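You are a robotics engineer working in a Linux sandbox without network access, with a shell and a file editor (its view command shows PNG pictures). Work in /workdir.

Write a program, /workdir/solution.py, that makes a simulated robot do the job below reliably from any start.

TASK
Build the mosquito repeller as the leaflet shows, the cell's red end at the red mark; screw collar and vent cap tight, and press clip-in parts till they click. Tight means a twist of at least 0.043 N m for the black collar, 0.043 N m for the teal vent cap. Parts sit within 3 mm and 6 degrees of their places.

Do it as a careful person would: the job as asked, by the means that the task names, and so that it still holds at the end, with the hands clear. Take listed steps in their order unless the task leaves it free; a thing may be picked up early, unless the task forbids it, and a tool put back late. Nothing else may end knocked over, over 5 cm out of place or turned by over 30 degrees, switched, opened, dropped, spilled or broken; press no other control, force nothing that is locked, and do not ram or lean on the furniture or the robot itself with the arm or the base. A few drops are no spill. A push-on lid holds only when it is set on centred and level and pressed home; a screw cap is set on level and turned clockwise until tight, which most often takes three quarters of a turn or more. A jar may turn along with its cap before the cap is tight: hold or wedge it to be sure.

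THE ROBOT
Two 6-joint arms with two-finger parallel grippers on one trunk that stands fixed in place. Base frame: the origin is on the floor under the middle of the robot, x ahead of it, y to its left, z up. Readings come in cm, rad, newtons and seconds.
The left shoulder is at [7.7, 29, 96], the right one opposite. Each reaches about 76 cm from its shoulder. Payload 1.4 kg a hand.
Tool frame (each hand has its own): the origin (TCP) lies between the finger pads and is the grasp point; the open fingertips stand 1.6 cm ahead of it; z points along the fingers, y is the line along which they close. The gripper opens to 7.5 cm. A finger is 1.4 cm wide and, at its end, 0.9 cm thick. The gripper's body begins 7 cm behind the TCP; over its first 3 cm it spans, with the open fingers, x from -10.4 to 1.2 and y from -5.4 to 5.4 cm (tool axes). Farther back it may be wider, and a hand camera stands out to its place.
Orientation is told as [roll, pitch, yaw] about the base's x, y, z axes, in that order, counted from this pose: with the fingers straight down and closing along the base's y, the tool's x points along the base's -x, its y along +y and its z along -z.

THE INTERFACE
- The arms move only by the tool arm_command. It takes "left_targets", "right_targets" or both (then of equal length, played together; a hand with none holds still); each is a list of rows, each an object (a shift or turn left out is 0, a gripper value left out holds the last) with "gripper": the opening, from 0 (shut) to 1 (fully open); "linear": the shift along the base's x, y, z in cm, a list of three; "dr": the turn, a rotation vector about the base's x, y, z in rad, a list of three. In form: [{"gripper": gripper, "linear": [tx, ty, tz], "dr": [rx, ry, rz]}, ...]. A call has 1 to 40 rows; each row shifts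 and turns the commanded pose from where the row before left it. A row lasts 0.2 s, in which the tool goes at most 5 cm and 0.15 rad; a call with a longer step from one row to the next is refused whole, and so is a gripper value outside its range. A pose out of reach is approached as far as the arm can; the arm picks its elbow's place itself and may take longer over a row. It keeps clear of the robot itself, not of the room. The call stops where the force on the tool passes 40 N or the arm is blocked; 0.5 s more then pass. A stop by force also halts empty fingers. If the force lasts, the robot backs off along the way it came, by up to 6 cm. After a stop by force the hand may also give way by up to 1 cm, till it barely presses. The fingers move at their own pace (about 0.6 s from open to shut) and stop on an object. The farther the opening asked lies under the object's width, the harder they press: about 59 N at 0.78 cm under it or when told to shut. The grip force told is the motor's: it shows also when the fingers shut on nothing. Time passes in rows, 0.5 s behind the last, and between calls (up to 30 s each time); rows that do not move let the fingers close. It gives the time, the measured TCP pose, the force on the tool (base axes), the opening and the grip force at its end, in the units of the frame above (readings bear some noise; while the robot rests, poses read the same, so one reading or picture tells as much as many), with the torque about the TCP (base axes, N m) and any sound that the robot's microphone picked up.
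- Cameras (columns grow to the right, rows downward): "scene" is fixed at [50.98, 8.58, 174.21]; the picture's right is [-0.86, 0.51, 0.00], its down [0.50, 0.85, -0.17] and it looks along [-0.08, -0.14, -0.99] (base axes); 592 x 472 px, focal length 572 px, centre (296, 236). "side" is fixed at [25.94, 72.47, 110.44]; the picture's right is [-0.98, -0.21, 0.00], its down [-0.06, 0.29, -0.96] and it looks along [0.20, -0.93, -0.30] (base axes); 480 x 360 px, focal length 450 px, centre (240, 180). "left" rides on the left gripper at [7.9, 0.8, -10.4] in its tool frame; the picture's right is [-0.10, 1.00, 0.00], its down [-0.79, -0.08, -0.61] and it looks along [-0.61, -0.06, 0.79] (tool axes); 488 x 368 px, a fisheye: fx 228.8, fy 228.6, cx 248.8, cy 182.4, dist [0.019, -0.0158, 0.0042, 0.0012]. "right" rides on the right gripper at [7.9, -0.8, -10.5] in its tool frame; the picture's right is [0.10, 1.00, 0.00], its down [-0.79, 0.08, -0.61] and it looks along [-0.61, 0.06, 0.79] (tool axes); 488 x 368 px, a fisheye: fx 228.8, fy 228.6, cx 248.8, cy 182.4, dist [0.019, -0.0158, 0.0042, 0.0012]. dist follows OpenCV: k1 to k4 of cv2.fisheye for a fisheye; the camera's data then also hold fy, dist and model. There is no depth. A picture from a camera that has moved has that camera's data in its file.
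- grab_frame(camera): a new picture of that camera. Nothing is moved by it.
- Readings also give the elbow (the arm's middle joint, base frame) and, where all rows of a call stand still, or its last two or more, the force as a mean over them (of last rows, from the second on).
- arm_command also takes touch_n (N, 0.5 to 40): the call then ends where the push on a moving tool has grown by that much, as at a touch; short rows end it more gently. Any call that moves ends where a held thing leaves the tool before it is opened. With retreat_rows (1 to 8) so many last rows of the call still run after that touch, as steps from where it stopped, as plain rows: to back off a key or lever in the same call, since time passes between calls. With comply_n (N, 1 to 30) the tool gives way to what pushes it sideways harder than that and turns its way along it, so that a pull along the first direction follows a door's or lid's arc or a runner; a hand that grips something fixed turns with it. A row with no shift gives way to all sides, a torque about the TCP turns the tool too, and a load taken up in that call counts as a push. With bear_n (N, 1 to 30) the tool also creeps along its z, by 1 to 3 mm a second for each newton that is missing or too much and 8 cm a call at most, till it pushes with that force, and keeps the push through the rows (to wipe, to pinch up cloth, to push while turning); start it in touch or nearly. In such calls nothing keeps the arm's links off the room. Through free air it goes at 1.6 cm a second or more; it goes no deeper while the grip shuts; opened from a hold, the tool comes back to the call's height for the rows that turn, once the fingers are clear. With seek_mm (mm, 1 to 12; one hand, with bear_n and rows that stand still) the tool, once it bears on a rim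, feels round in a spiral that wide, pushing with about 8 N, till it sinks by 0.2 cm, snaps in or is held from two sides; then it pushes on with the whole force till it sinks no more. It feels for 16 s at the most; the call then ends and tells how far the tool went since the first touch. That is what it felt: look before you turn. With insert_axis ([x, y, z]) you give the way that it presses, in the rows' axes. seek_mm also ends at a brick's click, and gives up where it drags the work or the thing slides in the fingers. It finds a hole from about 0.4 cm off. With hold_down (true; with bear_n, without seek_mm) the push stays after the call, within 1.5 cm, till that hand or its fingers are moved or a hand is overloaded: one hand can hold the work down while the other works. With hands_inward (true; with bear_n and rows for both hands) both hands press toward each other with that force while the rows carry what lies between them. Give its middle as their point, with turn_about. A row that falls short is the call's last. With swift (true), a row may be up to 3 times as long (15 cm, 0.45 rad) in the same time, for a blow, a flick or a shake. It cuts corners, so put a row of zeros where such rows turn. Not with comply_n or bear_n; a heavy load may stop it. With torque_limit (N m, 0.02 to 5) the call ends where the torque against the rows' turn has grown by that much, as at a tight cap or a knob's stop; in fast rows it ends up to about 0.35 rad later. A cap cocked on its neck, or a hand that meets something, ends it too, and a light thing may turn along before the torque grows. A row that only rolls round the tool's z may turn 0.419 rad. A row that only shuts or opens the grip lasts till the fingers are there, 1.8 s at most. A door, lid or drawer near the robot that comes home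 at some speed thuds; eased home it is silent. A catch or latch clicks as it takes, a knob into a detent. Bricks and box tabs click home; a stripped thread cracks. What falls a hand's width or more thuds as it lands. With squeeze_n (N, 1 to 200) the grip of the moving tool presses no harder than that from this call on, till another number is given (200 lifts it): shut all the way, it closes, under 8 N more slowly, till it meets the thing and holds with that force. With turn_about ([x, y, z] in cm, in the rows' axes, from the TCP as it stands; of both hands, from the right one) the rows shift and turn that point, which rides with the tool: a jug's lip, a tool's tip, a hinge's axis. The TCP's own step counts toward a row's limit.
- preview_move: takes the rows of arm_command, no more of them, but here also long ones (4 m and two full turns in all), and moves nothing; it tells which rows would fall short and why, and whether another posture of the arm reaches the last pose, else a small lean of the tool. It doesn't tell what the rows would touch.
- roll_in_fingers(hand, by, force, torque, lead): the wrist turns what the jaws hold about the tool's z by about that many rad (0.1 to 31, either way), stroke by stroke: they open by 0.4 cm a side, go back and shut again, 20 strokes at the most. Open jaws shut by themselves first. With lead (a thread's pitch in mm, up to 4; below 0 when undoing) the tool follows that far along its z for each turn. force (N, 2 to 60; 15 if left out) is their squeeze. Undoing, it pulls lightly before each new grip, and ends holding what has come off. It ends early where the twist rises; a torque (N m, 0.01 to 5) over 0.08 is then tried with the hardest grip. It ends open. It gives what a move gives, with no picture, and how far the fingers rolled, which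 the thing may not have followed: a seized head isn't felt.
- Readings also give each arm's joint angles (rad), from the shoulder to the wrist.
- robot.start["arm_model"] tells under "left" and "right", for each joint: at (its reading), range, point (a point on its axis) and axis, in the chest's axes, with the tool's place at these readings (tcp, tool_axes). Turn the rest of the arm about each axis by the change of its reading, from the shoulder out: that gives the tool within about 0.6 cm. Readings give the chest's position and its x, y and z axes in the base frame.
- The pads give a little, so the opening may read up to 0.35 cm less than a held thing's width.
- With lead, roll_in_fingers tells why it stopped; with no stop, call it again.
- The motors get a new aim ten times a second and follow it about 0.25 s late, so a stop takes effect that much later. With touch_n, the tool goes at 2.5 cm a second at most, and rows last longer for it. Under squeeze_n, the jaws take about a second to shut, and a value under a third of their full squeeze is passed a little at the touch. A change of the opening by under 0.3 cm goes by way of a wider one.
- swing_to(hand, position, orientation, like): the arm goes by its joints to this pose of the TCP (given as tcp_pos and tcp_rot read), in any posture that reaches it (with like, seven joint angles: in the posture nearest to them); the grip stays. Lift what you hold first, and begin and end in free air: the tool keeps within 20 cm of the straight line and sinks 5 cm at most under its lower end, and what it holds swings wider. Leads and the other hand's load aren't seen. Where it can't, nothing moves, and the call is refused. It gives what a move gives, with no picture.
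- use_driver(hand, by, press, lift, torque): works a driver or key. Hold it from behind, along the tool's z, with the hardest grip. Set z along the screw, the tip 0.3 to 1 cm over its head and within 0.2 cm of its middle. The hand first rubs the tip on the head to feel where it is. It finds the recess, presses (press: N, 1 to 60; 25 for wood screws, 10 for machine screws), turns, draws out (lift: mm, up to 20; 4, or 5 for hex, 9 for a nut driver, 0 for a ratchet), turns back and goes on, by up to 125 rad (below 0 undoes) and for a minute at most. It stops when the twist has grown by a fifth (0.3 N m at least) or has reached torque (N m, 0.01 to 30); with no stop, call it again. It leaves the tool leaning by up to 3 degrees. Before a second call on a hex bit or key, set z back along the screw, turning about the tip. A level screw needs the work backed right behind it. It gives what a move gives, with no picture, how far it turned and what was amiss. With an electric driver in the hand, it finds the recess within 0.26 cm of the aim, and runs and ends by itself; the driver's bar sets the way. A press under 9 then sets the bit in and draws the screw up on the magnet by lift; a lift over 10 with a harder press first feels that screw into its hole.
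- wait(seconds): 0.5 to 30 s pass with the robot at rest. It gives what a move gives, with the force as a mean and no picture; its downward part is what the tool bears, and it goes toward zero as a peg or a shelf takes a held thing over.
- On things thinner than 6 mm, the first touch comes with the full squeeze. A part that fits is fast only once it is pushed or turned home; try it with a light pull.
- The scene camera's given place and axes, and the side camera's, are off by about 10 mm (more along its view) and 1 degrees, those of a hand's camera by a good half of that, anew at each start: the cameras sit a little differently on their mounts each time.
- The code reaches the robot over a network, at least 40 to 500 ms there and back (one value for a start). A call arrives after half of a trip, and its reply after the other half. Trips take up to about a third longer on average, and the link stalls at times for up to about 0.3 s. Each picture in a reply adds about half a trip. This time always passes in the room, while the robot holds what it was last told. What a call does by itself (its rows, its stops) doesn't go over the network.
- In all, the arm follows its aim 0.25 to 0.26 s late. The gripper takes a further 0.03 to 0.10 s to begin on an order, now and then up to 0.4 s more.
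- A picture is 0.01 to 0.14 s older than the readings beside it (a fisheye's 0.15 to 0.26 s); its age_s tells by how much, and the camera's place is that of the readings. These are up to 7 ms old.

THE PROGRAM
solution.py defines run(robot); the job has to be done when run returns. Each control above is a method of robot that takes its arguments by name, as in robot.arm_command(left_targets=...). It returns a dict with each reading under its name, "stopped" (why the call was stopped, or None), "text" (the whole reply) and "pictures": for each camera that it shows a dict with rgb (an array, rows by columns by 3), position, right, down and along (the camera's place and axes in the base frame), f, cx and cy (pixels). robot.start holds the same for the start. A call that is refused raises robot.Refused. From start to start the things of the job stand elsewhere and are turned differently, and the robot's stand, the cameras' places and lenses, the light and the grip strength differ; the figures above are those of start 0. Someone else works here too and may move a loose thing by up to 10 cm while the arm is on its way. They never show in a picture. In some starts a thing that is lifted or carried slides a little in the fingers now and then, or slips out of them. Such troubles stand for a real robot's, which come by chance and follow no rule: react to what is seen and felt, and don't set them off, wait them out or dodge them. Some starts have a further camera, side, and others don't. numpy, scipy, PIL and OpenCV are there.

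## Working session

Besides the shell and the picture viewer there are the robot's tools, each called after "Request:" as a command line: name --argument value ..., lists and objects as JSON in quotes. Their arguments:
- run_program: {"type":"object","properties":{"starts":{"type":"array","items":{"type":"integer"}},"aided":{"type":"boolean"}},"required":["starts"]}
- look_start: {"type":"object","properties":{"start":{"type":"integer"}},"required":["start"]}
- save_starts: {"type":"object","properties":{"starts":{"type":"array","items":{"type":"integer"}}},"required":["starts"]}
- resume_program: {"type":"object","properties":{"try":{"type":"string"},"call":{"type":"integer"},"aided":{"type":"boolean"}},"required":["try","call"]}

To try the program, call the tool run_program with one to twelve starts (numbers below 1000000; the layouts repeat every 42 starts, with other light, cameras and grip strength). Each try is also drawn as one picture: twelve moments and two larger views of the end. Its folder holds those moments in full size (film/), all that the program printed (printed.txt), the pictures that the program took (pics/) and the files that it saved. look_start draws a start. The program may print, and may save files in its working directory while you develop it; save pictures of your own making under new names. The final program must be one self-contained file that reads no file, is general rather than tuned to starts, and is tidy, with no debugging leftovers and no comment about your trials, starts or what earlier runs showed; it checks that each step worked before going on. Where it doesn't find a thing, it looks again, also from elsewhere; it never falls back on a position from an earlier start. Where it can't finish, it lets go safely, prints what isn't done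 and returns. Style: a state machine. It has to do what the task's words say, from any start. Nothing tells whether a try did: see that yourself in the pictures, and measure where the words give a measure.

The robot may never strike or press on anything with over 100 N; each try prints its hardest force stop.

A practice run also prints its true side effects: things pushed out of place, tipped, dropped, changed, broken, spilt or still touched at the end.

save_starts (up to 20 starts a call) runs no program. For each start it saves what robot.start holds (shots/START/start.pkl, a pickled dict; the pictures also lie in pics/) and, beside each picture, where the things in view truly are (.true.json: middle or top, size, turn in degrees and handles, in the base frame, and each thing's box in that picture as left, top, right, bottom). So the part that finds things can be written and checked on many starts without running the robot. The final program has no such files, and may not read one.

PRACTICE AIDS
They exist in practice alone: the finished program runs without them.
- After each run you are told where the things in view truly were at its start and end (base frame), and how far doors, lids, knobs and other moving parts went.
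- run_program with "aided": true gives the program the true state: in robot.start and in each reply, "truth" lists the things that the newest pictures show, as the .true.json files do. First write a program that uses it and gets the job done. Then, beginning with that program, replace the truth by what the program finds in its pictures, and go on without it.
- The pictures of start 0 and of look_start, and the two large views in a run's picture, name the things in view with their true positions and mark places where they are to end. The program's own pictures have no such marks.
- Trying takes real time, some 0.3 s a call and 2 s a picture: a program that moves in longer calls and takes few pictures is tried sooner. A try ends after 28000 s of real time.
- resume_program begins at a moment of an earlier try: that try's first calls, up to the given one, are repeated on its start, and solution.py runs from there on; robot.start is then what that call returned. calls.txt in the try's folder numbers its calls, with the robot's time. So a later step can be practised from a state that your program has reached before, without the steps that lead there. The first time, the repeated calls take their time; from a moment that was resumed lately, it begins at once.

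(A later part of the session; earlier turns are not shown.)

Request:
run_program --starts '[690,691,693,695,696,697,698,699,701,703,704,706]' --aided true

```text
start 690: the program ran to its end; ended at 189 s after 84 calls; force stops 0; side effects: none; picture: runs/041_start690/film.png
truly, at the start (base frame, cm): weighted heater foot middle [45.6, 13.0, 76.6], turned -12.0 degrees; green heater cell middle [49.8, -28.5, 77.1], turned -90.0 degrees; amber refill middle [33.5, 3.1, 77.7], turned 169.0 degrees; beige wick middle [51.0, -22.0, 79.4], turned -90.0 degrees; teal cell cover middle [51.8, -36.9, 75.9], turned -72.0 degrees; white wick holder middle [36.7, -1.5, 75.8], turned 134.0 degrees; black collar middle [36.0, -27.1, 77.5], turned -132.0 degrees; white heater shell middle [45.1, -9.2, 80.1], turned -176.0 degrees; brown heating ring middle [43.8, -15.7, 77.1], turned -90.0 degrees; teal vent cap middle [45.7, 0.8, 76.2], turned -97.0 degrees; orange button cap middle [53.8, 2.1, 75.8], turned 144.0 degrees; green lamp lens middle [44.7, -39.1, 75.8], turned -26.0 degrees; grey parts pad middle [43.8, -17.5, 75.7], turned -90.0 degrees
truly, at the end (base frame, cm): weighted heater foot middle [45.6, 13.0, 76.6], turned -12.0 degrees; green heater cell middle [49.8, -28.5, 77.1], turned -90.0 degrees; amber refill middle [38.7, 1.8, 77.7], turned 172.0 degrees; beige wick middle [51.0, -22.0, 79.4], turned -90.0 degrees; teal cell cover middle [51.8, -36.9, 75.9], turned -72.0 degrees; white wick holder middle [36.7, -1.5, 75.8], turned 134.0 degrees; black collar middle [36.0, -27.1, 77.5], turned -132.0 degrees; white heater shell middle [45.1, -9.2, 80.1], turned -176.0 degrees; brown heating ring middle [43.8, -15.7, 77.1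], turned -90.0 degrees; teal vent cap middle [45.7, 0.8, 76.2], turned -97.0 degrees; orange button cap middle [53.8, 2.1, 75.8], turned 144.0 degrees; green lamp lens middle [44.7, -39.1, 75.8], turned -26.0 degrees; mosquito repeller leaflet middle [66.5, -8.0, 88.3], turned -90.0 degrees; grey parts pad middle [43.8, -17.5, 75.7], turned -90.0 degrees; pale pouch with a shower cap middle [83.6, -4.9, 75.9]; white carton of cotton pads middle [81.8, 12.2, 76.2], turned -91.0 degrees

start 691: the program ran to its end; ended at 177 s after 81 calls; force stops 0; side effects: none; picture: runs/041_start691/film.png
truly, at the start (base frame, cm): weighted heater foot middle [33.3, 14.6, 76.6], turned -133.0 degrees; green heater cell middle [39.8, -23.5, 77.1], turned -90.0 degrees; amber refill middle [39.1, -11.0, 79.1], turned 135.0 degrees; beige wick middle [41.0, -17.0, 79.4], turned -90.0 degrees; teal cell cover middle [26.7, -32.2, 75.9], turned -96.0 degrees; white wick holder middle [26.3, -2.7, 76.5], turned -90.0 degrees; black collar middle [33.9, -26.5, 77.5], turned -93.0 degrees; white heater shell middle [41.0, -2.7, 80.1], turned -90.0 degrees; brown heating ring middle [20.4, -9.8, 76.4], turned -93.0 degrees; teal vent cap middle [32.2, -8.6, 77.6], turned 92.0 degrees; orange button cap middle [26.3, -10.7, 76.6], turned -90.0 degrees; green lamp lens middle [36.2, -35.1, 75.8], turned 160.0 degrees; grey parts pad middle [33.8, -12.5, 75.7], turned -90.0 degrees; mosquito repeller leaflet middle [56.5, -3.0, 88.3], turned -90.0 degrees
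truly, at the end (base frame, cm): weighted heater foot middle [33.3, 14.6, 76.6], turned -133.0 degrees; green heater cell middle [39.8, -23.5, 77.1], turned -90.0 degrees; amber refill middle [39.1, -11.0, 79.1], turned 135.0 degrees; beige wick middle [41.0, -17.0, 79.4], turned -90.0 degrees; teal cell cover middle [26.7, -32.2, 75.9], turned -96.0 degrees; white wick holder middle [26.3, -2.7, 76.5], turned -90.0 degrees; black collar middle [33.9, -26.5, 77.5], turned -93.0 degrees; white heater shell middle [41.0, -2.7, 80.1], turned -90.0 degrees; brown heating ring middle [20.4, -9.8, 76.4], turned -93.0 degrees; teal vent cap middle [32.2, -8.6, 77.6], turned 92.0 degrees; orange button cap middle [26.3, -10.7, 76.6], turned -90.0 degrees; green lamp lens middle [36.2, -35.1, 75.8], turned 160.0 degrees; grey parts pad middle [33.8, -12.5, 75.7], turned -90.0 degrees; mosquito repeller leaflet middle [56.5, -3.0, 88.3], turned -90.0 degrees

start 693: the program ran to its end; ended at 177 s after 82 calls; force stops 0; side effects: none; picture: runs/041_start693/film.png
truly, at the start (base frame, cm): weighted heater foot middle [39.0, 17.8, 76.6], turned 10.0 degrees; green heater cell middle [49.8, -18.5, 77.1], turned -90.0 degrees; amber refill middle [33.6, 1.3, 79.1], turned -142.0 degrees; beige wick middle [51.0, -12.0, 79.4], turned -90.0 degrees; teal cell cover middle [39.8, -29.1, 75.9], turned 119.0 degrees; white wick holder middle [38.6, 9.1, 75.7], turned 112.0 degrees; black collar middle [29.7, -17.4, 76.3], turned 87.0 degrees; white heater shell middle [52.0, 19.0, 78.7], turned -88.0 degrees; brown heating ring middle [42.7, 8.4, 76.1], turned 71.0 degrees; teal vent cap middle [43.8, -0.1, 77.6], turned 73.0 degrees; orange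 button cap middle [36.3, -5.7, 76.6], turned -90.0 degrees; green lamp lens middle [49.8, -23.2, 75.8], turned 32.0 degrees; grey parts pad middle [43.8, -7.5, 75.7], turned -90.0 degrees; mosquito repeller leaflet middle [66.5, 2.0, 88.3], turned -90.0 degrees
truly, at the end (base frame, cm): weighted heater foot middle [39.0, 17.8, 76.6], turned 10.0 degrees; green heater cell middle [49.8, -18.5, 77.1], turned -90.0 degrees; amber refill middle [33.6, 1.3, 79.1], turned -142.0 degrees; beige wick middle [51.0, -12.0, 79.4], turned -90.0 degrees; teal cell cover middle [39.8, -29.1, 75.9], turned 119.0 degrees; white wick holder middle [38.6, 9.1, 75.7], turned 112.0 degrees; black collar middle [29.7, -17.4, 76.3], turned 87.0 degrees; white heater shell middle [52.0, 19.0, 78.7], turned -88.0 degrees; brown heating ring middle [42.7, 8.4, 76.1], turned 71.0 degrees; teal vent cap middle [43.8, -0.1, 77.6], turned 73.0 degrees; orange button cap middle [36.3, -5.7, 76.6], turned -90.0 degrees; green lamp lens middle [49.8, -23.2, 75.8], turned 32.0 degrees; grey parts pad middle [43.8, -7.5, 75.7], turned -90.0 degrees; mosquito repeller leaflet middle [66.5, 2.0, 88.3], turned -90.0 degrees

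start 695: the program ran to its end; ended at 220 s after 83 calls; force stops 0; side effects: none; picture: runs/041_start695/film.png
truly, at the start (base frame, cm): weighted heater foot middle [44.0, 10.0, 76.6], turned -90.0 degrees; green heater cell middle [49.8, -28.5, 77.1], turned -90.0 degrees; amber refill middle [51.0, -15.7, 79.1], turned -90.0 degrees; beige wick middle [51.0, -22.0, 79.4], turned -90.0 degrees; teal cell cover middle [51.6, -41.2, 75.9], turned 80.0 degrees; white wick holder middle [43.7, -0.6, 75.7], turned -119.0 degrees; black collar middle [41.9, -34.5, 76.1], turned -70.0 degrees; white heater shell middle [51.6, -1.6, 79.8], turned 35.0 degrees; brown heating ring middle [53.2, 10.2, 76.1], turned 134.0 degrees; teal vent cap middle [34.0, 1.4, 76.2], turned 103.0 degrees; orange button cap middle [35.6, 13.3, 75.8], turned 129.0 degrees; green lamp lens middle [32.1, -35.7, 75.8], turned -64.0 degrees; grey parts pad middle [43.8, -17.5, 75.7], turned -90.0 degrees; mosquito repeller leaflet middle [66.5, -8.0, 88.3], turned -90.0 degrees
truly, at the end (base frame, cm): weighted heater foot middle [44.0, 10.0, 76.6], turned -90.0 degrees; green heater cell middle [49.8, -28.5, 77.1], turned -90.0 degrees; amber refill middle [51.0, -15.7, 79.1], turned -90.0 degrees; beige wick middle [51.0, -22.0, 79.4], turned -90.0 degrees; teal cell cover middle [51.6, -41.2, 75.9], turned 80.0 degrees; white wick holder middle [43.7, -0.6, 75.7], turned -119.0 degrees; black collar middle [41.9, -34.5, 76.1], turned -70.0 degrees; white heater shell middle [51.6, -1.6, 79.8], turned 35.0 degrees; brown heating ring middle [53.2, 10.2, 76.1], turned 134.0 degrees; teal vent cap middle [34.0, 1.4, 76.2], turned 103.0 degrees; orange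 button cap middle [35.6, 13.3, 75.8], turned 129.0 degrees; green lamp lens middle [32.1, -35.7, 75.8], turned -64.0 degrees; grey parts pad middle [43.8, -17.5, 75.7], turned -90.0 degrees; mosquito repeller leaflet middle [66.5, -8.0, 88.3], turned -90.0 degrees; white carton of cotton pads middle [81.8, 12.2, 76.2], turned -91.0 degrees

start 696: the program ran to its end; ended at 183 s after 83 calls; force stops 0; side effects: none; picture: runs/041_start696/film.png
truly, at the start (base frame, cm): weighted heater foot middle [44.0, 20.0, 76.6], turned -90.0 degrees; green heater cell middle [49.8, -18.5, 77.1], turned -90.0 degrees; amber refill middle [53.3, 17.3, 77.7], turned 179.0 degrees; beige wick middle [51.0, -12.0, 79.4], turned -90.0 degrees; teal cell cover middle [33.0, -25.9, 75.9], turned -88.0 degrees; white wick holder middle [33.2, 8.1, 75.7], turned -64.0 degrees; black collar middle [38.8, -26.9, 76.1], turned 82.0 degrees; white heater shell middle [33.7, 17.0, 78.7], turned -148.0 degrees; brown heating ring middle [43.8, -5.7, 77.1], turned -90.0 degrees; teal vent cap middle [44.1, 8.4, 77.1], turned -118.0 degrees; orange button cap middle [36.3, -5.7, 76.6], turned -90.0 degrees; green lamp lens middle [49.3, -27.2, 75.8], turned 161.0 degrees; grey parts pad middle [43.8, -7.5, 75.7], turned -90.0 degrees; mosquito repeller leaflet middle [66.5, 2.0, 88.3], turned -90.0 degrees
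truly, at the end (base frame, cm): weighted heater foot middle [44.0, 20.0, 76.6], turned -90.0 degrees; green heater cell middle [49.8, -18.5, 77.1], turned -90.0 degrees; amber refill middle [53.3, 17.3, 77.7], turned 179.0 degrees; beige wick middle [51.0, -12.0, 79.4], turned -90.0 degrees; teal cell cover middle [33.0, -25.9, 75.9], turned -88.0 degrees; white wick holder middle [33.2, 8.1, 75.7], turned -64.0 degrees; black collar middle [38.8, -26.9, 76.1], turned 82.0 degrees; white heater shell middle [33.7, 17.0, 78.7], turned -148.0 degrees; brown heating ring middle [43.8, -5.7, 77.1], turned -90.0 degrees; teal vent cap middle [44.1, 8.4, 77.1], turned -118.0 degrees; orange button cap middle [36.3, -5.7, 76.6], turned -90.0 degrees; green lamp lens middle [49.3, -27.2, 75.8], turned 161.0 degrees; grey parts pad middle [43.8, -7.5, 75.7], turned -90.0 degrees; mosquito repeller leaflet middle [66.5, 2.0, 88.3], turned -90.0 degrees

start 697: the program ran to its end; ended at 179 s after 82 calls; force stops 0; side effects: none; picture: runs/041_start697/film.png
truly, at the start (base frame, cm): weighted heater foot middle [51.9, 21.4, 76.6], turned -98.0 degrees; green heater cell middle [54.8, -18.5, 77.1], turned -90.0 degrees; amber refill middle [41.7, -0.3, 79.1], turned -91.0 degrees; beige wick middle [56.0, -12.0, 79.4], turned -90.0 degrees; teal cell cover middle [43.8, -30.6, 75.9], turned 69.0 degrees; white wick holder middle [37.9, 17.4, 75.7], turned 77.0 degrees; black collar middle [51.5, -10.3, 77.5], turned 158.0 degrees; white heater shell middle [59.4, 12.2, 78.7], turned -180.0 degrees; brown heating ring middle [46.9, 8.7, 76.1], turned -62.0 degrees; teal vent cap middle [52.3, -0.5, 77.6], turned 161.0 degrees; orange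 button cap middle [41.6, 17.6, 75.8], turned -105.0 degrees; green lamp lens middle [37.1, -16.9, 76.5], turned -134.0 degrees; grey parts pad middle [48.8, -7.5, 75.7], turned -90.0 degrees
truly, at the end (base frame, cm): weighted heater foot middle [51.9, 21.4, 76.6], turned -98.0 degrees; green heater cell middle [54.8, -18.5, 77.1], turned -90.0 degrees; amber refill middle [41.7, -0.3, 79.1], turned -91.0 degrees; beige wick middle [56.0, -12.0, 79.4], turned -90.0 degrees; teal cell cover middle [43.8, -30.6, 75.9], turned 69.0 degrees; white wick holder middle [37.9, 17.4, 75.7], turned 77.0 degrees; black collar middle [51.5, -10.3, 77.5], turned 158.0 degrees; white heater shell middle [59.4, 12.2, 78.7], turned -180.0 degrees; brown heating ring middle [46.9, 8.7, 76.1], turned -62.0 degrees; teal vent cap middle [52.3, -0.5, 77.6], turned 161.0 degrees; orange button cap middle [41.6, 17.6, 75.8], turned -105.0 degrees; green lamp lens middle [37.1, -16.9, 76.5], turned -134.0 degrees; grey parts pad middle [48.8, -7.5, 75.7], turned -90.0 degrees; mosquito repeller leaflet middle [71.5, 2.0, 88.3], turned -90.0 degrees

start 698: the program ran to its end; ended at 178 s after 81 calls; force stops 0; side effects: none; picture: runs/041_start698/film.png
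truly, at the start (base frame, cm): weighted heater foot middle [43.1, 14.6, 76.6], turned -122.0 degrees; green heater cell middle [49.8, -23.5, 77.1], turned -90.0 degrees; amber refill middle [51.0, -10.7, 79.1], turned -90.0 degrees; beige wick middle [51.0, -17.0, 79.4], turned -90.0 degrees; teal cell cover middle [38.3, -23.5, 76.8], turned -90.0 degrees; white wick holder middle [36.3, -2.8, 76.5], turned -90.0 degrees; black collar middle [40.2, -18.2, 77.5], turned -161.0 degrees; white heater shell middle [51.0, -2.7, 80.1], turned -90.0 degrees; brown heating ring middle [30.6, -10.6, 76.4], turned -90.0 degrees; teal vent cap middle [41.5, -6.4, 77.6], turned -164.0 degrees; orange button cap middle [36.3, -10.7, 76.6], turned -90.0 degrees; green lamp lens middle [34.9, -27.8, 75.8], turned 85.0 degrees; grey parts pad middle [43.8, -12.5, 75.7], turned -90.0 degrees; mosquito repeller leaflet middle [66.5, -3.0, 88.3], turned -90.0 degrees
truly, at the end (base frame, cm): weighted heater foot middle [43.1, 14.6, 76.6], turned -122.0 degrees; green heater cell middle [49.8, -23.5, 77.1], turned -90.0 degrees; amber refill middle [51.0, -10.7, 79.1], turned -90.0 degrees; beige wick middle [51.0, -17.0, 79.4], turned -90.0 degrees; teal cell cover middle [38.3, -23.5, 76.8], turned -90.0 degrees; white wick holder middle [36.3, -2.8, 76.5], turned -90.0 degrees; black collar middle [40.2, -18.2, 77.5], turned -161.0 degrees; white heater shell middle [51.0, -2.7, 80.1], turned -90.0 degrees; brown heating ring middle [30.6, -10.6, 76.4], turned -90.0 degrees; teal vent cap middle [41.5, -6.4, 77.6], turned -164.0 degrees; orange button cap middle [36.3, -10.7, 76.6], turned -90.0 degrees; green lamp lens middle [34.9, -27.8, 75.8], turned 85.0 degrees;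 grey parts pad middle [43.8, -12.5, 75.7], turned -90.0 degrees; mosquito repeller leaflet middle [66.5, -3.0, 88.3], turned -90.0 degrees

start 699: the program ran to its end; ended at 165 s after 81 calls; force stops 0; side effects: none; picture: runs/041_start699/film.png
truly, at the start (base frame, cm): weighted heater foot middle [48.9, 6.3, 76.6], turned -97.0 degrees; green heater cell middle [54.8, -33.5, 77.1], turned -90.0 degrees; amber refill middle [40.9, -8.2, 79.1], turned 120.0 degrees; beige wick middle [56.0, -27.0, 79.4], turned -90.0 degrees; teal cell cover middle [39.6, -38.2, 76.1], turned -133.0 degrees; white wick holder middle [47.9, -4.8, 75.7], turned 64.0 degrees; black collar middle [51.7, -38.9, 76.1], turned -179.0 degrees; white heater shell middle [37.6, -1.0, 78.7], turned -175.0 degrees; brown heating ring middle [48.8, -20.7, 77.1], turned -90.0 degrees; teal vent cap middle [55.1, -10.3, 77.6], turned 4.0 degrees; orange button cap middle [58.3, -1.1, 75.8], turned -18.0 degrees; green lamp lens middle [36.7, -26.8, 75.8], turned 145.0 degrees; grey parts pad middle [48.8, -22.5, 75.7], turned -90.0 degrees; mosquito repeller leaflet middle [71.5, -13.0, 88.3], turned -90.0 degrees
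truly, at the end (base frame, cm): weighted heater foot middle [48.9, 6.3, 76.6], turned -97.0 degrees; green heater cell middle [54.8, -33.5, 77.1], turned -90.0 degrees; amber refill middle [40.9, -8.2, 79.1], turned 120.0 degrees; beige wick middle [56.0, -27.0, 79.4], turned -90.0 degrees; teal cell cover middle [39.6, -38.2, 76.1], turned -133.0 degrees; white wick holder middle [47.9, -4.8, 75.7], turned 64.0 degrees; black collar middle [51.7, -38.9, 76.1], turned -179.0 degrees; white heater shell middle [37.6, -1.0, 78.7], turned -175.0 degrees; brown heating ring middle [48.8, -20.7, 77.1], turned -90.0 degrees; teal vent cap middle [55.1, -10.3, 77.6], turned 4.0 degrees; orange button cap middle [58.3, -1.1, 75.8], turned -18.0 degrees; green lamp lens middle [36.7, -26.8, 75.8], turned 145.0 degrees; grey parts pad middle [48.8, -22.5, 75.7], turned -90.0 degrees; mosquito repeller leaflet middle [71.5, -13.0, 88.3], turned -90.0 degrees

start 701: the program ran to its end; ended at 171 s after 81 calls; force stops 0; side effects: none; picture: runs/041_start701/film.png
truly, at the start (base frame, cm): weighted heater foot middle [48.3, 5.6, 76.6], turned -93.0 degrees; green heater cell middle [54.8, -33.5, 77.1], turned -90.0 degrees; amber refill middle [57.4, 3.1, 77.7], turned -90.0 degrees; beige wick middle [56.0, -27.0, 79.4], turned -90.0 degrees; teal cell cover middle [46.9, -41.2, 76.4], turned -14.0 degrees; white wick holder middle [47.6, -5.9, 75.7], turned 51.0 degrees; black collar middle [39.5, -33.5, 77.5], turned 171.0 degrees; white heater shell middle [55.3, -10.0, 80.1], turned -97.0 degrees; brown heating ring middle [48.8, -20.7, 77.1], turned -90.0 degrees; teal vent cap middle [38.4, -2.7, 76.2], turned 74.0 degrees; orange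 button cap middle [56.5, -2.6, 75.8], turned -179.0 degrees; green lamp lens middle [58.5, -43.2, 75.8], turned -6.0 degrees; grey parts pad middle [48.8, -22.5, 75.7], turned -90.0 degrees
truly, at the end (base frame, cm): weighted heater foot middle [48.3, 5.6, 76.6], turned -93.0 degrees; green heater cell middle [54.8, -33.5, 77.1], turned -90.0 degrees; amber refill middle [57.4, 3.1, 77.7], turned -90.0 degrees; beige wick middle [56.0, -27.0, 79.4], turned -90.0 degrees; teal cell cover middle [46.9, -41.2, 76.4], turned -14.0 degrees; white wick holder middle [47.6, -5.9, 75.7], turned 51.0 degrees; black collar middle [39.5, -33.5, 77.5], turned 171.0 degrees; white heater shell middle [55.3, -10.0, 80.1], turned -97.0 degrees; brown heating ring middle [48.8, -20.7, 77.1], turned -90.0 degrees; teal vent cap middle [38.4, -2.7, 76.2], turned 74.0 degrees; orange button cap middle [56.5, -2.6, 75.8], turned -179.0 degrees; green lamp lens middle [58.5, -43.2, 75.8], turned -6.0 degrees; grey parts pad middle [48.8, -22.5, 75.7], turned -90.0 degrees; mosquito repeller leaflet middle [71.5, -13.0, 88.3], turned -90.0 degrees; broad white shoe cloth carton middle [93.5, -18.6, 76.2], turned -91.0 degrees; big white box middle [93.6, -6.3, 81.2], turned -91.0 degrees

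start 703: the program ran to its end; ended at 190 s after 83 calls; force stops 0; side effects: none; picture: runs/041_start703/film.png
truly, at the start (base frame, cm): weighted heater foot middle [34.5, 25.3, 76.6], turned -99.0 degrees; green heater cell middle [39.8, -13.5, 77.1], turned -90.0 degrees; amber refill middle [42.7, 11.9, 79.1], turned -138.0 degrees; beige wick middle [41.0, -7.0, 79.4], turned -90.0 degrees; teal cell cover middle [36.0, -23.9, 75.9], turned -155.0 degrees; white wick holder middle [43.5, 23.3, 75.7], turned -124.0 degrees; black collar middle [29.2, -19.6, 76.1], turned -64.0 degrees; white heater shell middle [25.2, 10.8, 80.1], turned -18.0 degrees; brown heating ring middle [23.7, 25.6, 76.1], turned -135.0 degrees; teal vent cap middle [35.3, 3.2, 77.6], turned -157.0 degrees; orange button cap middle [24.3, 17.6, 75.8], turned -76.0 degrees; green lamp lens middle [18.7, -14.8, 75.8], turned 167.0 degrees; grey parts pad middle [33.8, -2.5, 75.7], turned -90.0 degrees; mosquito repeller leaflet middle [56.5, 7.0, 88.3], turned -90.0 degrees
truly, at the end (base frame, cm): weighted heater foot middle [34.5, 25.3, 76.6], turned -99.0 degrees; green heater cell middle [39.8, -13.5, 77.1], turned -90.0 degrees; amber refill middle [42.7, 11.9, 79.1], turned -138.0 degrees; beige wick middle [41.0, -7.0, 79.4], turned -90.0 degrees; teal cell cover middle [36.0, -23.9, 75.9], turned -155.0 degrees; white wick holder middle [43.5, 23.3, 75.7], turned -124.0 degrees; black collar middle [29.2, -19.6, 76.1], turned -64.0 degrees; white heater shell middle [25.2, 10.8, 80.1], turned -18.0 degrees; brown heating ring middle [23.7, 25.6, 76.1], turned -135.0 degrees; teal vent cap middle [35.3, 3.2, 77.6], turned -157.0 degrees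; orange button cap middle [24.3, 17.6, 75.8], turned -76.0 degrees; green lamp lens middle [18.7, -14.8, 75.8], turned 167.0 degrees; grey parts pad middle [33.8, -2.5, 75.7], turned -90.0 degrees; mosquito repeller leaflet middle [56.5, 7.0, 88.3], turned -90.0 degrees; cap of the body lotion tube middle [68.7, 5.5, 76.7], turned -91.0 degrees

start 704: the program ran to its end; ended at 229 s after 99 calls; force stops 0; side effects: none; picture: runs/041_start704/film.png
truly, at the start (base frame, cm): weighted heater foot middle [46.5, 6.4, 76.6], turned 70.0 degrees; green heater cell middle [54.8, -33.5, 77.1], turned -90.0 degrees; amber refill middle [58.7, -5.1, 77.7], turned -95.0 degrees; beige wick middle [56.0, -27.0, 79.4], turned -90.0 degrees; teal cell cover middle [41.8, -45.2, 75.9], turned 37.0 degrees; white wick holder middle [53.7, -5.5, 75.7], turned 35.0 degrees; black collar middle [34.4, -25.7, 76.3], turned -77.0 degrees; white heater shell middle [55.7, -18.9, 80.1], turned 113.0 degrees; brown heating ring middle [48.8, -20.7, 77.1], turned -90.0 degrees; teal vent cap middle [36.7, -19.3, 77.3], turned 132.0 degrees; orange button cap middle [44.4, -3.6, 75.8], turned 128.0 degrees; green lamp lens middle [35.7, -34.9, 75.6], turned 89.0 degrees; grey parts pad middle [48.8, -22.5, 75.7], turned -90.0 degrees; mosquito repeller leaflet middle [71.5, -13.0, 88.3], turned -90.0 degrees
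truly, at the end (base frame, cm): weighted heater foot middle [46.5, 6.4, 76.6], turned 70.0 degrees; green heater cell middle [54.8, -33.5, 77.1], turned -90.0 degrees; amber refill middle [58.7, -5.1, 77.7], turned -95.0 degrees; beige wick middle [56.0, -27.0, 79.4], turned -90.0 degrees; teal cell cover middle [41.8, -45.2, 75.9], turned 37.0 degrees; white wick holder middle [53.7, -5.5, 75.7], turned 35.0 degrees; black collar middle [34.4, -25.7, 76.3], turned -77.0 degrees; white heater shell middle [55.7, -18.9, 80.1], turned 113.0 degrees; brown heating ring middle [48.8, -20.7, 77.1], turned -90.0 degrees; teal vent cap middle [36.7, -19.3, 77.3], turned 132.0 degrees; orange button cap middle [49.6, -5.0, 75.8], turned 128.0 degrees; green lamp lens middle [35.7, -34.9, 75.6], turned 89.0 degrees; grey parts pad middle [48.8, -22.5, 75.7], turned -90.0 degrees; mosquito repeller leaflet middle [71.5, -13.0, 88.3], turned -90.0 degrees

start 706: the program ran to its end; ended at 157 s after 73 calls; force stops 0; side effects: none; picture: runs/041_start706/film.png
truly, at the start (base frame, cm): weighted heater foot middle [27.3, 19.3, 76.6], turned -150.0 degrees; green heater cell middle [39.8, -18.5, 77.1], turned -90.0 degrees; amber refill middle [41.0, -5.7, 79.1], turned -90.0 degrees; beige wick middle [41.0, -12.0, 79.4], turned -90.0 degrees; teal cell cover middle [21.8, -24.8, 76.2], turned -178.0 degrees; white wick holder middle [26.3, 2.3, 76.5], turned -90.0 degrees; black collar middle [31.6, -10.4, 77.5], turned 44.0 degrees; white heater shell middle [41.0, 2.3, 80.1], turned -90.0 degrees; brown heating ring middle [42.7, 12.5, 76.1], turned -116.0 degrees; teal vent cap middle [33.3, 2.3, 77.6], turned -90.0 degrees; orange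 button cap middle [26.3, -5.7, 76.6], turned -90.0 degrees; green lamp lens middle [34.2, -27.8, 75.8], turned -12.0 degrees; grey parts pad middle [33.8, -7.5, 75.7], turned -90.0 degrees; mosquito repeller leaflet middle [56.5, 2.0, 88.3], turned -90.0 degrees
truly, at the end (base frame, cm): weighted heater foot middle [27.3, 19.3, 76.6], turned -150.0 degrees; green heater cell middle [39.8, -18.5, 77.1], turned -90.0 degrees; amber refill middle [41.0, -5.7, 79.1], turned -90.0 degrees; beige wick middle [41.0, -12.0, 79.4], turned -90.0 degrees; teal cell cover middle [21.8, -24.8, 76.2], turned -178.0 degrees; white wick holder middle [26.3, 2.3, 76.5], turned -90.0 degrees; black collar middle [31.6, -10.4, 77.5], turned 44.0 degrees; white heater shell middle [41.0, 2.3, 80.1], turned -90.0 degrees; brown heating ring middle [42.7, 12.5, 76.1], turned -116.0 degrees; teal vent cap middle [33.3, 2.3, 77.6], turned -90.0 degrees; orange button cap middle [26.3, -5.7, 76.6], turned -90.0 degrees; green lamp lens middle [34.2, -27.8, 75.8], turned -12.0 degrees; mosquito repeller leaflet middle [56.5, 2.0, 88.3], turned -90.0 degrees; grey parts pad middle [33.8, -7.5, 75.7], turned -90.0 degrees; big white box middle [78.6, 8.7, 81.2], turned -91.0 degrees
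```

```bash
cd /workdir; cat src/d_vision.py; sed -n 1,124p src/c_shapes.py
```

```text
# ---------------------------------------------------------------- fitting shapes to pictures

# For each colour: the mean of (log red/green, log blue/green, log brightness), taken relative
# to the pad, and the lower triangle of the root of its covariance.
COLOURS = np.array([
    (0.245, -0.582, 0.018, 0.030, -0.073, 0.062, -0.001, 0.020, 0.266),
    (-0.003, 0.003, -0.036, 0.016, -0.001, 0.015, 0.017, 0.035, 0.181),
    (0.078, -0.112, 0.295, 0.024, -0.023, 0.029, -0.040, 0.166, 0.288),
    (0.071, -0.110, -0.850, 0.059, -0.106, 0.063, 0.004, 0.130, 0.280),
    (-0.612, -0.092, -0.045, 0.130, -0.007, 0.027, 0.061, -0.013, 0.319),
    (-0.445, -0.407, -0.071, 0.070, 0.034, 0.029, -0.014, -0.029, 0.241),
    (-0.589, -0.744, -0.109, 0.138, 0.019, 0.077, -0.065, 0.119, 0.292),
    (0.879, -0.182, -0.171, 0.144, -0.031, 0.041, -0.020, 0.006, 0.244),
    (0.460, -0.720, -0.250, 0.070, -0.170, 0.117, 0.066, 0.010, 0.361),
    (0.522, -0.227, -0.188, 0.079, -0.054, 0.044, 0.135, -0.024, 0.353),
    (0.133, -0.218, -0.064, 0.028, -0.032, 0.031, 0.116, 0.007, 0.284)], np.float32)

VIVID = (TEAL, GREEN, LIME, RED, AMBER, BROWN)
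FOUND, SURE = 0.4, 0.75     # ratings of a fit


class Thing:
    """A shape with a pose and its covariance. A fitted part rides on its base; a level one rests flat."""

    snug = False        # it sits in its hollow in the pad

    def __init__(self, name, T, cov=None, base=None, shape=None, level=False):
        self.name, self.local, self.cov, self.base = name, T, cov, base
        self.shape, self.level = shape or SHAPES[name], level
        self.rating = self.lead = 0.0       # how well it fits the pictures, and by how much better than in another attitude

    @property
    def T(self):
        return self.local if self.base is None else self.base.T @ self.local

    @T.setter
    def T(self, T):
        self.local, self.base = T, None

    @property
    def middle(self):
        return apply(self.T, self.shape.middle)


class View:
    """A picture, with the camera's pose and the pixels that the hand itself covers."""

    def __init__(self, picture, T=None, cov=None):
        self.image = cv2.GaussianBlur(picture["rgb"].astype(np.float32), (0, 0), 0.6)
        self.focal = np.array([picture["f"], picture.get("fy", picture["f"])])
        self.centre = np.array([picture["cx"], picture["cy"]]) - 0.5
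        self.dist = picture["dist"] if picture.get("model") == "fisheye" else None
        u, _, v = np.linalg.svd(np.array([picture["right"], picture["down"], picture["along"]]).T)
        self.T, self.cov = pose(u @ v, picture["position"]) if T is None else T, cov
        self.free = np.pad(np.ones(np.array(self.image.shape[:2]) - 8, np.uint8), 4)
        if self.dist is not None:
            self.free *= cv2.circle(np.zeros_like(self.free), self.centre.astype(int), 238, 1, -1)
        self.white, self.sensitivity, self.maps = np.ones(3), None, {}

    @property
    def eye(self):
        return self.T[:3, 3]

    def moved(self, T):
        view = copy(self)
        view.T = T
        return view

    def project(self, X):
        return self.pixels((np.asarray(X, float) - self.eye) @ self.T[:3, :3])

    def pixels(self, X):
        if self.dist is None:
            return self.centre + self.focal * X[..., :2] / np.maximum(X[..., 2:], 1e-3)
        r = np.hypot(X[..., 0], X[..., 1]) + 1e-9
        angle = np.arctan2(r, X[..., 2])
        s, k = np.minimum(angle * angle, 2.5), self.dist
        angle *= 1 + s * (k[0] + s * (k[1] + s * (k[2] + s * k[3])))
        return self.centre + self.focal * X[..., :2] * (angle / r)[..., None]

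    def sample(self, uv, image=None):
        image = self.image if image is None else image
        flat = np.zeros((-(-uv.size // 1024) * 512 + 512, 2), np.float32)
        flat[:uv.size // 2] = uv.reshape(-1, 2)
        values = cv2.remap(image, flat.reshape(-1, 512, 2), None, cv2.INTER_LINEAR)
        return values.reshape(len(flat), -1)[:uv.size // 2].reshape(uv.shape[:-1] + image.shape[2:])

    def shows(self, uv):
        return self.free[self.cells(uv)] > 0

    def cells(self, uv):
        return tuple(np.clip(uv[..., k] + 0.5, 0, self.free.shape[1 - k] - 1).astype(np.intp) for k in (1, 0))

    def edginess(self, uv, tangent):
        """From -0.3 to 0.7: how clearly an edge runs through these pixels in these directions."""
        if "edges" not in self.maps:
            dx, dy = (cv2.Sobel(self.image, -1, k, 1 - k) / 8 for k in (1, 0))
            channels = []
            for angle in np.arange(6) * np.pi / 6:
                across, along = (((dy * np.cos(a) - dx * np.sin(a)) ** 2).mean(2) for a in np.float32([angle, angle + QUARTER]))
                strength = cv2.dilate(across / (across + 3 * along + 9), np.ones((2, 2)), anchor=(0, 0))
                channels.append((255 * cv2.GaussianBlur(strength, (0, 0), 1.0)).astype(np.uint8))
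            self.maps["edges"] = np.array(channels)
        channel = np.rint(np.arctan2(tangent[..., 1], tangent[..., 0]) * 6 / np.pi).astype(int) % 6
        at = self.cells(uv - 0.5)
        return (self.maps["edges"][(channel, *at)] / 255 - 0.3) * self.free[at]

    def likeness(self, uv, colours):
        """From -0.4 to 0.6: how much more these pixels look like their colours than like any other."""
        if "colours" not in self.maps:
            r, g, b = np.log(self.image * np.float32(75 / self.white) + 12).transpose(2, 0, 1) - np.float32(np.log(87))
            odds = []
            for m0, m1, m2, l00, l10, l11, l20, l21, l22 in COLOURS:
                u = (r - g - m0) / l00
                v = (b - g - m1 - l10 * u) / l11
                w = ((r + g + b) / 3 - m2 - l20 * u - l21 * v) / l22
                odds.append((1 + (u * u + v * v + w * w) / 4) ** -3.5 / (l00 * l11 * l22))
            rest = odds[WOOD] + odds[SLATE] + 0.05 * sum(odds[TEAL:BEIGE]) + 0.01 * odds[WHITE] + 0.03
            self.maps["colours"] = np.array([(255 * p / (p + rest)).astype(np.uint8) for p in odds])
        at = self.cells(uv)
        return (self.maps["colours"][(colours, *at)] / 255 - 0.4) * self.free[at]

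    def without(self, things, border=1):
        """The same view with these things blanked out."""
        view = copy(self)
        view.free = self.free.copy()
        for thing in things:
            X = apply(thing.T, np.vstack([thing.shape.edges[:, :3], thing.shape.corners]))
            X = X[unit(X - self.eye) @ self.T[:3, 2] > 0.2]
            if len(X) > 2:
                hull = cv2.convexHull(np.rint(self.project(X)).astype(np.int32))
                cv2.polylines(cv2.fillConvexPoly(view.free, hull, 0), [hull], True, 0, border)
        return view

    def unhidden(self, X, others):
        clear, rays = np.ones(len(X), bool), unit(X - self.eye)
        for other in others:
            to = other.middle - self.eye
            near = np.flatnonzero(clear & ((rays @ to) ** 2 > to @ to - other.shape.radius ** 2))
            if len(near):
                back = inverse(other.T)
                clear[near] = ~other.shape.hides(apply(back, X[near]), apply(back, self.eye))
        return clear

    def contour(self, thing, scene):
        """Visible edge points of a thing: in space, in the picture, their normals and kinds."""
        T = thing.T
        eye = apply(inverse(T), self.eye)
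        points, along, side, kind, rim, keep = thing.shape.outline(eye)
        X = apply(T, points)
        uv = self.project(X + 0.01 * np.stack([0 * X, along @ T[:3, :3].T, side @ T[:3, :3].T]))
        keep &= self.shows(uv[0])
        keep[keep] = ~thing.shape.hides((points + 0.04 * side * rim[:, None])[keep], eye)
        keep[keep] = self.unhidden(X[keep], [o for o in scene if o.name != thing.name])
        outer = keep & rim & (kind <= SIDE)
        outer[outer] = ~thing.shape.hides(2 * (points + 0.1 * side)[outer] - eye, eye)
        normal = unit(uv[1] - uv[0])[:, ::-1] * [1, -1]
        normal *= np.sign((normal * (uv[2] - uv[0])).sum(1))[:, None]
        return X[keep], uv[0, keep], normal[keep], np.where(outer, OUTLINE, kind)[keep]

    def find_edges(self, uv, normal, kind, reach, colour):
        """How far along each normal the picture's edge lies (px), and how distinct it is.

        The outline of a brightly coloured thing can't be an edge that has the same colour beyond it.
        """
        s = np.arange(-reach - 0.5, reach + 0.6, 0.5)
        line = uv[:, None] + s[:, None] * normal[:, None]
        tangent = normal[:, None, ::-1] * [1, -1]
        colours = self.sample(np.stack([line - tangent, line, line + tangent])).mean(0)
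        change = colours[:, 2:] - colours[:, :-2]
        light = change.mean(2)
        g = np.sqrt(light ** 2 + 1.5 * ((change - light[..., None]) ** 2).sum(2))
        signed = np.maximum([light, -light, 0.7 * (change[..., 0] - change[..., 2])], 0)
        g, s = np.choose(kind[:, None], [g, g, g, g, *signed, g]), s[1:-1]
        peak = (g[:, 1:-1] >= g[:, :-2]) & (g[:, 1:-1] > g[:, 2:])
        if colour in VIVID:
            beyond = self.likeness(line[:, 2:-2] + 2.5 * normal[:, None], colour)
            peak = peak * (1 - 1.5 * np.maximum(beyond, 0) * (kind == OUTLINE)[:, None])
        j = (peak * np.sqrt(g[:, 1:-1]) * np.exp(-0.5 * (s[1:-1] / (0.6 * reach)) ** 2)).argmax(1)
        i = np.arange(len(g))
        a, b, c = g[i, j], g[i, j + 1], g[i, j + 2]
        offset = s[j + 1] + 0.5 * np.clip(0.5 * (a - c) / np.minimum(a - 2 * b + c, -1e-6), -1, 1)
        return offset, peak[i, j] * b * b / (b * b + 16)

    def slope(self, X, normal):
        """Pixels along each normal for each cm that X moves."""
        uv = self.project(X + 0.01 * np.vstack([np.zeros(3), np.eye(3)])[:, None])
        return ((uv[1:] - uv[0]) * normal).sum(2).T / 0.01

    def skin(self, thing, scene, masked=True):
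        """Visible skin points of a thing: pixels, colours and the area of each (px)."""
        skin, eye = thing.shape.skin, apply(inverse(thing.T), self.eye)
        to = eye - skin[:, :3]
        facing = (skin[:, 3:6] * unit(to)).sum(1)
        X = apply(thing.T, skin[:, :3])
        uv = self.project(X)
        keep = (facing > 0.15) & (skin[:, 7] != UNKNOWN) & (self.shows(uv) | (not masked))
        keep[keep] = ~thing.shape.hides(skin[keep, :3] + 0.04 * skin[keep, 3:6], eye)
        keep[keep] = self.unhidden(X[keep], [o for o in scene if o.name != thing.name])
        area = skin[:, 6] * facing * self.focal.prod() / (to * to).sum(1)
        return uv[keep], skin[keep, 7].astype(int), area[keep]


def best_nudge(view, things, scene, centre, cov):
    """The motion of some things about a centre, as likely as cov tells, that best lays their edges on the picture's."""
    contours = [view.contour(thing, scene) for thing in things]
    colours = [np.where(kind == OUTLINE, thing.shape.colour, UNKNOWN) for thing, (*_, kind) in zip(things, contours)]
    X, uv, normal, _, colours = (np.concatenate(column) for column in (*zip(*contours), colours))
    X, uv, normal, colours = (column[::1 + len(X) // 250] for column in (X, uv, normal, colours))
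    vivid = np.isin(colours, VIVID)
    slopes, root = np.stack([view.slope(X, axis) for axis in np.eye(2)], 1), np.linalg.cholesky(cov)
    J = np.concatenate([slopes, cross((X - centre)[:, None], slopes)], 2) @ root
    rng, best = np.random.default_rng(0), np.zeros((1, 6))
    for scale in (1.4, 0.6, 0.25):
        tries = np.vstack([best, best[rng.integers(len(best), size=700)] + scale * rng.normal(size=(700, 6))])
        at = uv + np.moveaxis(J @ tries.T, 2, 0)
        inside, outside = (view.likeness(at[:, vivid] + d * normal[vivid], colours[vivid]) for d in (-2, 2))
        score = view.edginess(at, normal[:, ::-1] * [1, -1]).sum(1) + 0.6 * (inside - outside).sum(1)
        best = tries[np.argsort(0.1 * (tries ** 2).sum(1) - score)[:20]]
    return root @ best[0]


def adjust(views, things, free, scene, reaches, starts=()):
    """Moves the free views and things until the things' edges lie on those in the pictures.

    Their covariances serve as priors and are updated. Returns, for each thing, how many
    of its edge points were matched and how many were in view.
    """
    slots = {id(m): np.arange(6) + 6 * k for k, m in enumerate(free)}
    priors = [(m.T, np.linalg.inv(m.cov)) for m in free]
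    for m, T in zip(free, starts):
        m.T = T
    for reach in reaches:
        H, b = np.zeros((6 * len(free),) * 2), np.zeros(6 * len(free))
        for m, (T, information) in zip(free, priors):
            H[np.ix_(*[slots[id(m)]] * 2)], b[slots[id(m)]] = information, information @ gap(T, m.T)
        matches = {thing.name: np.zeros(2) for thing in things}
        for view, thing in product(views, things):
            X, uv, normal, kind = view.contour(thing, scene)
            if len(X) < 3:
                continue
            offset, weight = view.find_edges(uv, normal, kind, reach, thing.shape.colour)
            matches[thing.name] += (weight * np.exp(-offset ** 2)).sum(), len(X)
            movers = [(m, sign) for m, sign in ((thing.base or thing, 1), (view, -1)) if id(m) in slots]
            if movers:
                slope = view.slope(X, normal)
                J = np.hstack([sign * np.c_[slope, cross(X - m.T[:3, 3], slope)] for m, sign in movers])
                weight /= (1 + (offset / (0.25 * reach)) ** 2) * (0.25 * reach) ** 2
                at = np.concatenate([slots[id(m)] for m, _ in movers])
                H[np.ix_(at, at)] += J.T @ (J * weight[:, None])
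                b[at] += J.T @ (weight * offset)
        cov = np.linalg.inv(H) if free else None
        for m in free:
            m.T, m.cov = nudged(m.T, cov[slots[id(m)]] @ b), cov[np.ix_(*[slots[id(m)]] * 2)]
    return matches


# ---------------------------------------------------------------- shapes

CREASE, ROUNDED, SIDE, MARK, DARK, LIGHT, COLD, OUTLINE = range(8)
WOOD, SLATE, WHITE, BLACK, TEAL, GREEN, LIME, RED, AMBER, BROWN, BEIGE = range(11)
UNKNOWN = -1


class Shape:
    """A model made of boxes and drums: edges to fit, solids that hide, and coloured skin."""

    def __init__(self, colour, step):
        self.colour, self.step = colour, step
        self.edges, self.skin = np.zeros((0, 17)), np.zeros((0, 8))
        self.solids, self.hulls = [], []

    def spaced(self, length, step):
        n = max(2, round(length / step))
        return (np.arange(n) + 0.5) / n

    def circle(self, radius, step):
        n = max(12, 4 * round(1.57 * radius / step))
        return about(2, (np.arange(n) + 0.5) * 2 * np.pi / n)[..., 0]

    def edge(self, points, along, face_a, face_b, outward, kind, bulge=0.0):
        columns = [np.broadcast_to(v, points.shape) for v in (points, along, face_a, face_b, outward)]
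        self.edges = np.vstack([self.edges, np.hstack(columns + [[[kind, bulge]] * len(points)])])

    def line(self, a, b, *rest):
        self.edge(a + np.outer(self.spaced(norm(b - a), self.step), b - a), unit(b - a), *rest)

    def cover(self, points, normals, area, colour):
        colour = self.colour if colour is None else colour
        rest = [[area / len(points), colour]] * len(points)
        self.skin = np.vstack([self.skin, np.hstack([points, np.broadcast_to(normals, points.shape), rest])])

    def solid(self, normals, offsets, hull):
        self.solids.append((normals, offsets))
        self.hulls.append(hull)
        self.corners = np.vstack(self.hulls)
        self.middle = (self.corners.min(0) + self.corners.max(0)) / 2
        self.radius = norm(self.corners - self.middle, axis=1).max()
        outside = self.skin[:, :3] + 0.02 * self.skin[:, 3:6]
        self.skin = self.skin[~np.any([(outside @ N.T < b).all(1) for N, b in self.solids], 0)]
        return self

    def box(self, low, high, rounding=0.0, colour=None):
        low, high, axes = np.array(low, float), np.array(high, float), np.eye(3)
        centre, half = (low + high) / 2, (high - low) / 2
        inner = axes * (half - rounding)
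        for k in range(3):
            i, j = (k + 1) % 3, (k + 2) % 3
            for a in (-1, 1):
                for b in (-1, 1):
                    middle = centre + a * inner[i] + b * inner[j]
                    self.line(middle - inner[k], middle + inner[k], a * axes[i], b * axes[j],
                              unit(a * axes[i] + b * axes[j]), ROUNDED if rounding else CREASE, rounding)
                s, t = np.meshgrid(*(2 * self.spaced(half[m], self.step) - 1 for m in (i, j)))
                points = centre + a * half[k] * axes[k] + np.outer(s, inner[i]) + np.outer(t, inner[j])
                self.cover(points, a * axes[k], 4 * half[i] * half[j], colour)
        signs = np.array(np.meshgrid(*[(-1, 1)] * 3)).reshape(3, -1).T
        return self.solid(np.vstack([axes, -axes]), np.r_[high, -low] - 0.35 * rounding, centre + signs * half)

    def drum(self, radius, bottom, top, rounding=0.0, ends=(True, True), colour=None):
        rim = self.circle(radius, self.step)
        for z, up, shown in zip((bottom, top), (-1, 1), ends):
            self.line((bottom + rounding) * EZ, (top - rounding * ends[1]) * EZ, EZ, EZ, up * EZ, SIDE, radius)
            if shown:
                self.edge((z - up * rounding) * EZ + (radius - rounding) * rim, cross(EZ, rim), rim, up * EZ,
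                          unit(rim + up * EZ), ROUNDED if rounding else CREASE, rounding)
                rings = radius * self.spaced(radius, 2 * self.step)
                disc = np.vstack([r * self.circle(r, 2 * self.step) for r in rings])
                self.cover(z * EZ + disc, up * EZ, np.pi * radius ** 2, colour)
        rim, levels = self.circle(radius, 2 * self.step), self.spaced(top - bottom, 2 * self.step)
        for level in levels:
            self.cover(radius * rim + (bottom + level * (top - bottom)) * EZ, rim,
                       2 * np.pi * radius * (top - bottom) / len(levels), colour)
        rim = self.circle(1, 0.4)
        return self.solid(np.vstack([rim, EZ, -EZ]), np.r_[[0.98 * radius] * len(rim), top, -bottom] - 0.35 * rounding,
                          np.vstack([radius * rim + z * EZ for z in (bottom, top)]))

    def hole(self, radius, z, x=0.0, y=0.0, up=1, kind=DARK):
        centre, rim = np.array([x, y, z]), self.circle(radius, min(self.step, 0.2))
        if kind is not None:
            self.edge(centre + radius * rim, cross(EZ, rim), up * EZ, up * EZ, rim, kind)
        self.skin[norm(self.skin[:, :3] - centre, axis=1) < radius + 0.05, 7] = UNKNOWN
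        return self

    def patch(self, centre, u, v, kind=None, colour=UNKNOWN):
        """A rectangle with half sides u and v on the face whose normal is u x v."""
        centre, u, v = (np.array(a, float) for a in (centre, u, v))
        normal, offset = unit(cross(u, v)), self.skin[:, :3] - centre
        self.skin = self.skin[(np.abs(offset @ normal) > 0.02) | (np.abs(offset @ u) > u @ u + 0.05)
                              | (np.abs(offset @ v) > v @ v + 0.05)]
        s, t = np.meshgrid(*(1.5 * self.spaced(norm(a), self.step) - 0.75 for a in (u, v)))
        self.cover(centre + np.outer(s, u) + np.outer(t, v), normal, 4 * norm(u) * norm(v), colour)
        for a, b in ((u, v), (v, u), (-u, v), (-v, u)) if kind is not None else ():
            self.line(centre + a - b, centre + a + b, normal, normal, unit(a), kind)
        return self

    def outline(self, eye, stride=1):
        """Edge points as seen from one or many eyes: place, direction, outward side, kind, rim, shown."""
        edges, eye = self.edges[::stride], eye[..., None, :]
        points, along, face_a, face_b, outward = (edges[:, k:k + 3] for k in range(0, 15, 3))
        kind, bulge = edges[:, 15].astype(int), edges[:, 16:]
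        distance = np.sqrt(dot(eye - points, eye - points))[..., None]
        ray = (eye - points) / distance
        a, b = dot(face_a, ray), dot(face_b, ray)
        side = unit(cross(along, ray))
        side *= np.where(kind == SIDE, outward[:, 2], np.sign(dot(side, outward)))[..., None]
        sine = np.minimum(bulge / distance, 0.9)
        rim = (a * b < 0) | (kind == SIDE)
        shown = np.choose(kind, [np.maximum(a, b) > 0.04, rim, rim, a > 0.2, a > 0.2, np.minimum(a, b) > 0.2,
                                 rim | (a == b) & (a > 0.2)])
        points = points + bulge * (side * np.sqrt(1 - sine ** 2) + ray * sine)
        return points, along, side, kind, rim, shown & (np.abs(dot(along, ray)) < 0.97)

    def hides(self, points, eye):
        hidden = np.zeros(len(points), bool)
        for normals, offsets in self.solids:
            rate = (eye - points) @ normals.T + 1e-9
            t = (offsets - 0.03 - points @ normals.T) / rate
            hidden |= np.where(rate < 0, t, 0).max(1) < np.where(rate > 0, t, 1).min(1)
```

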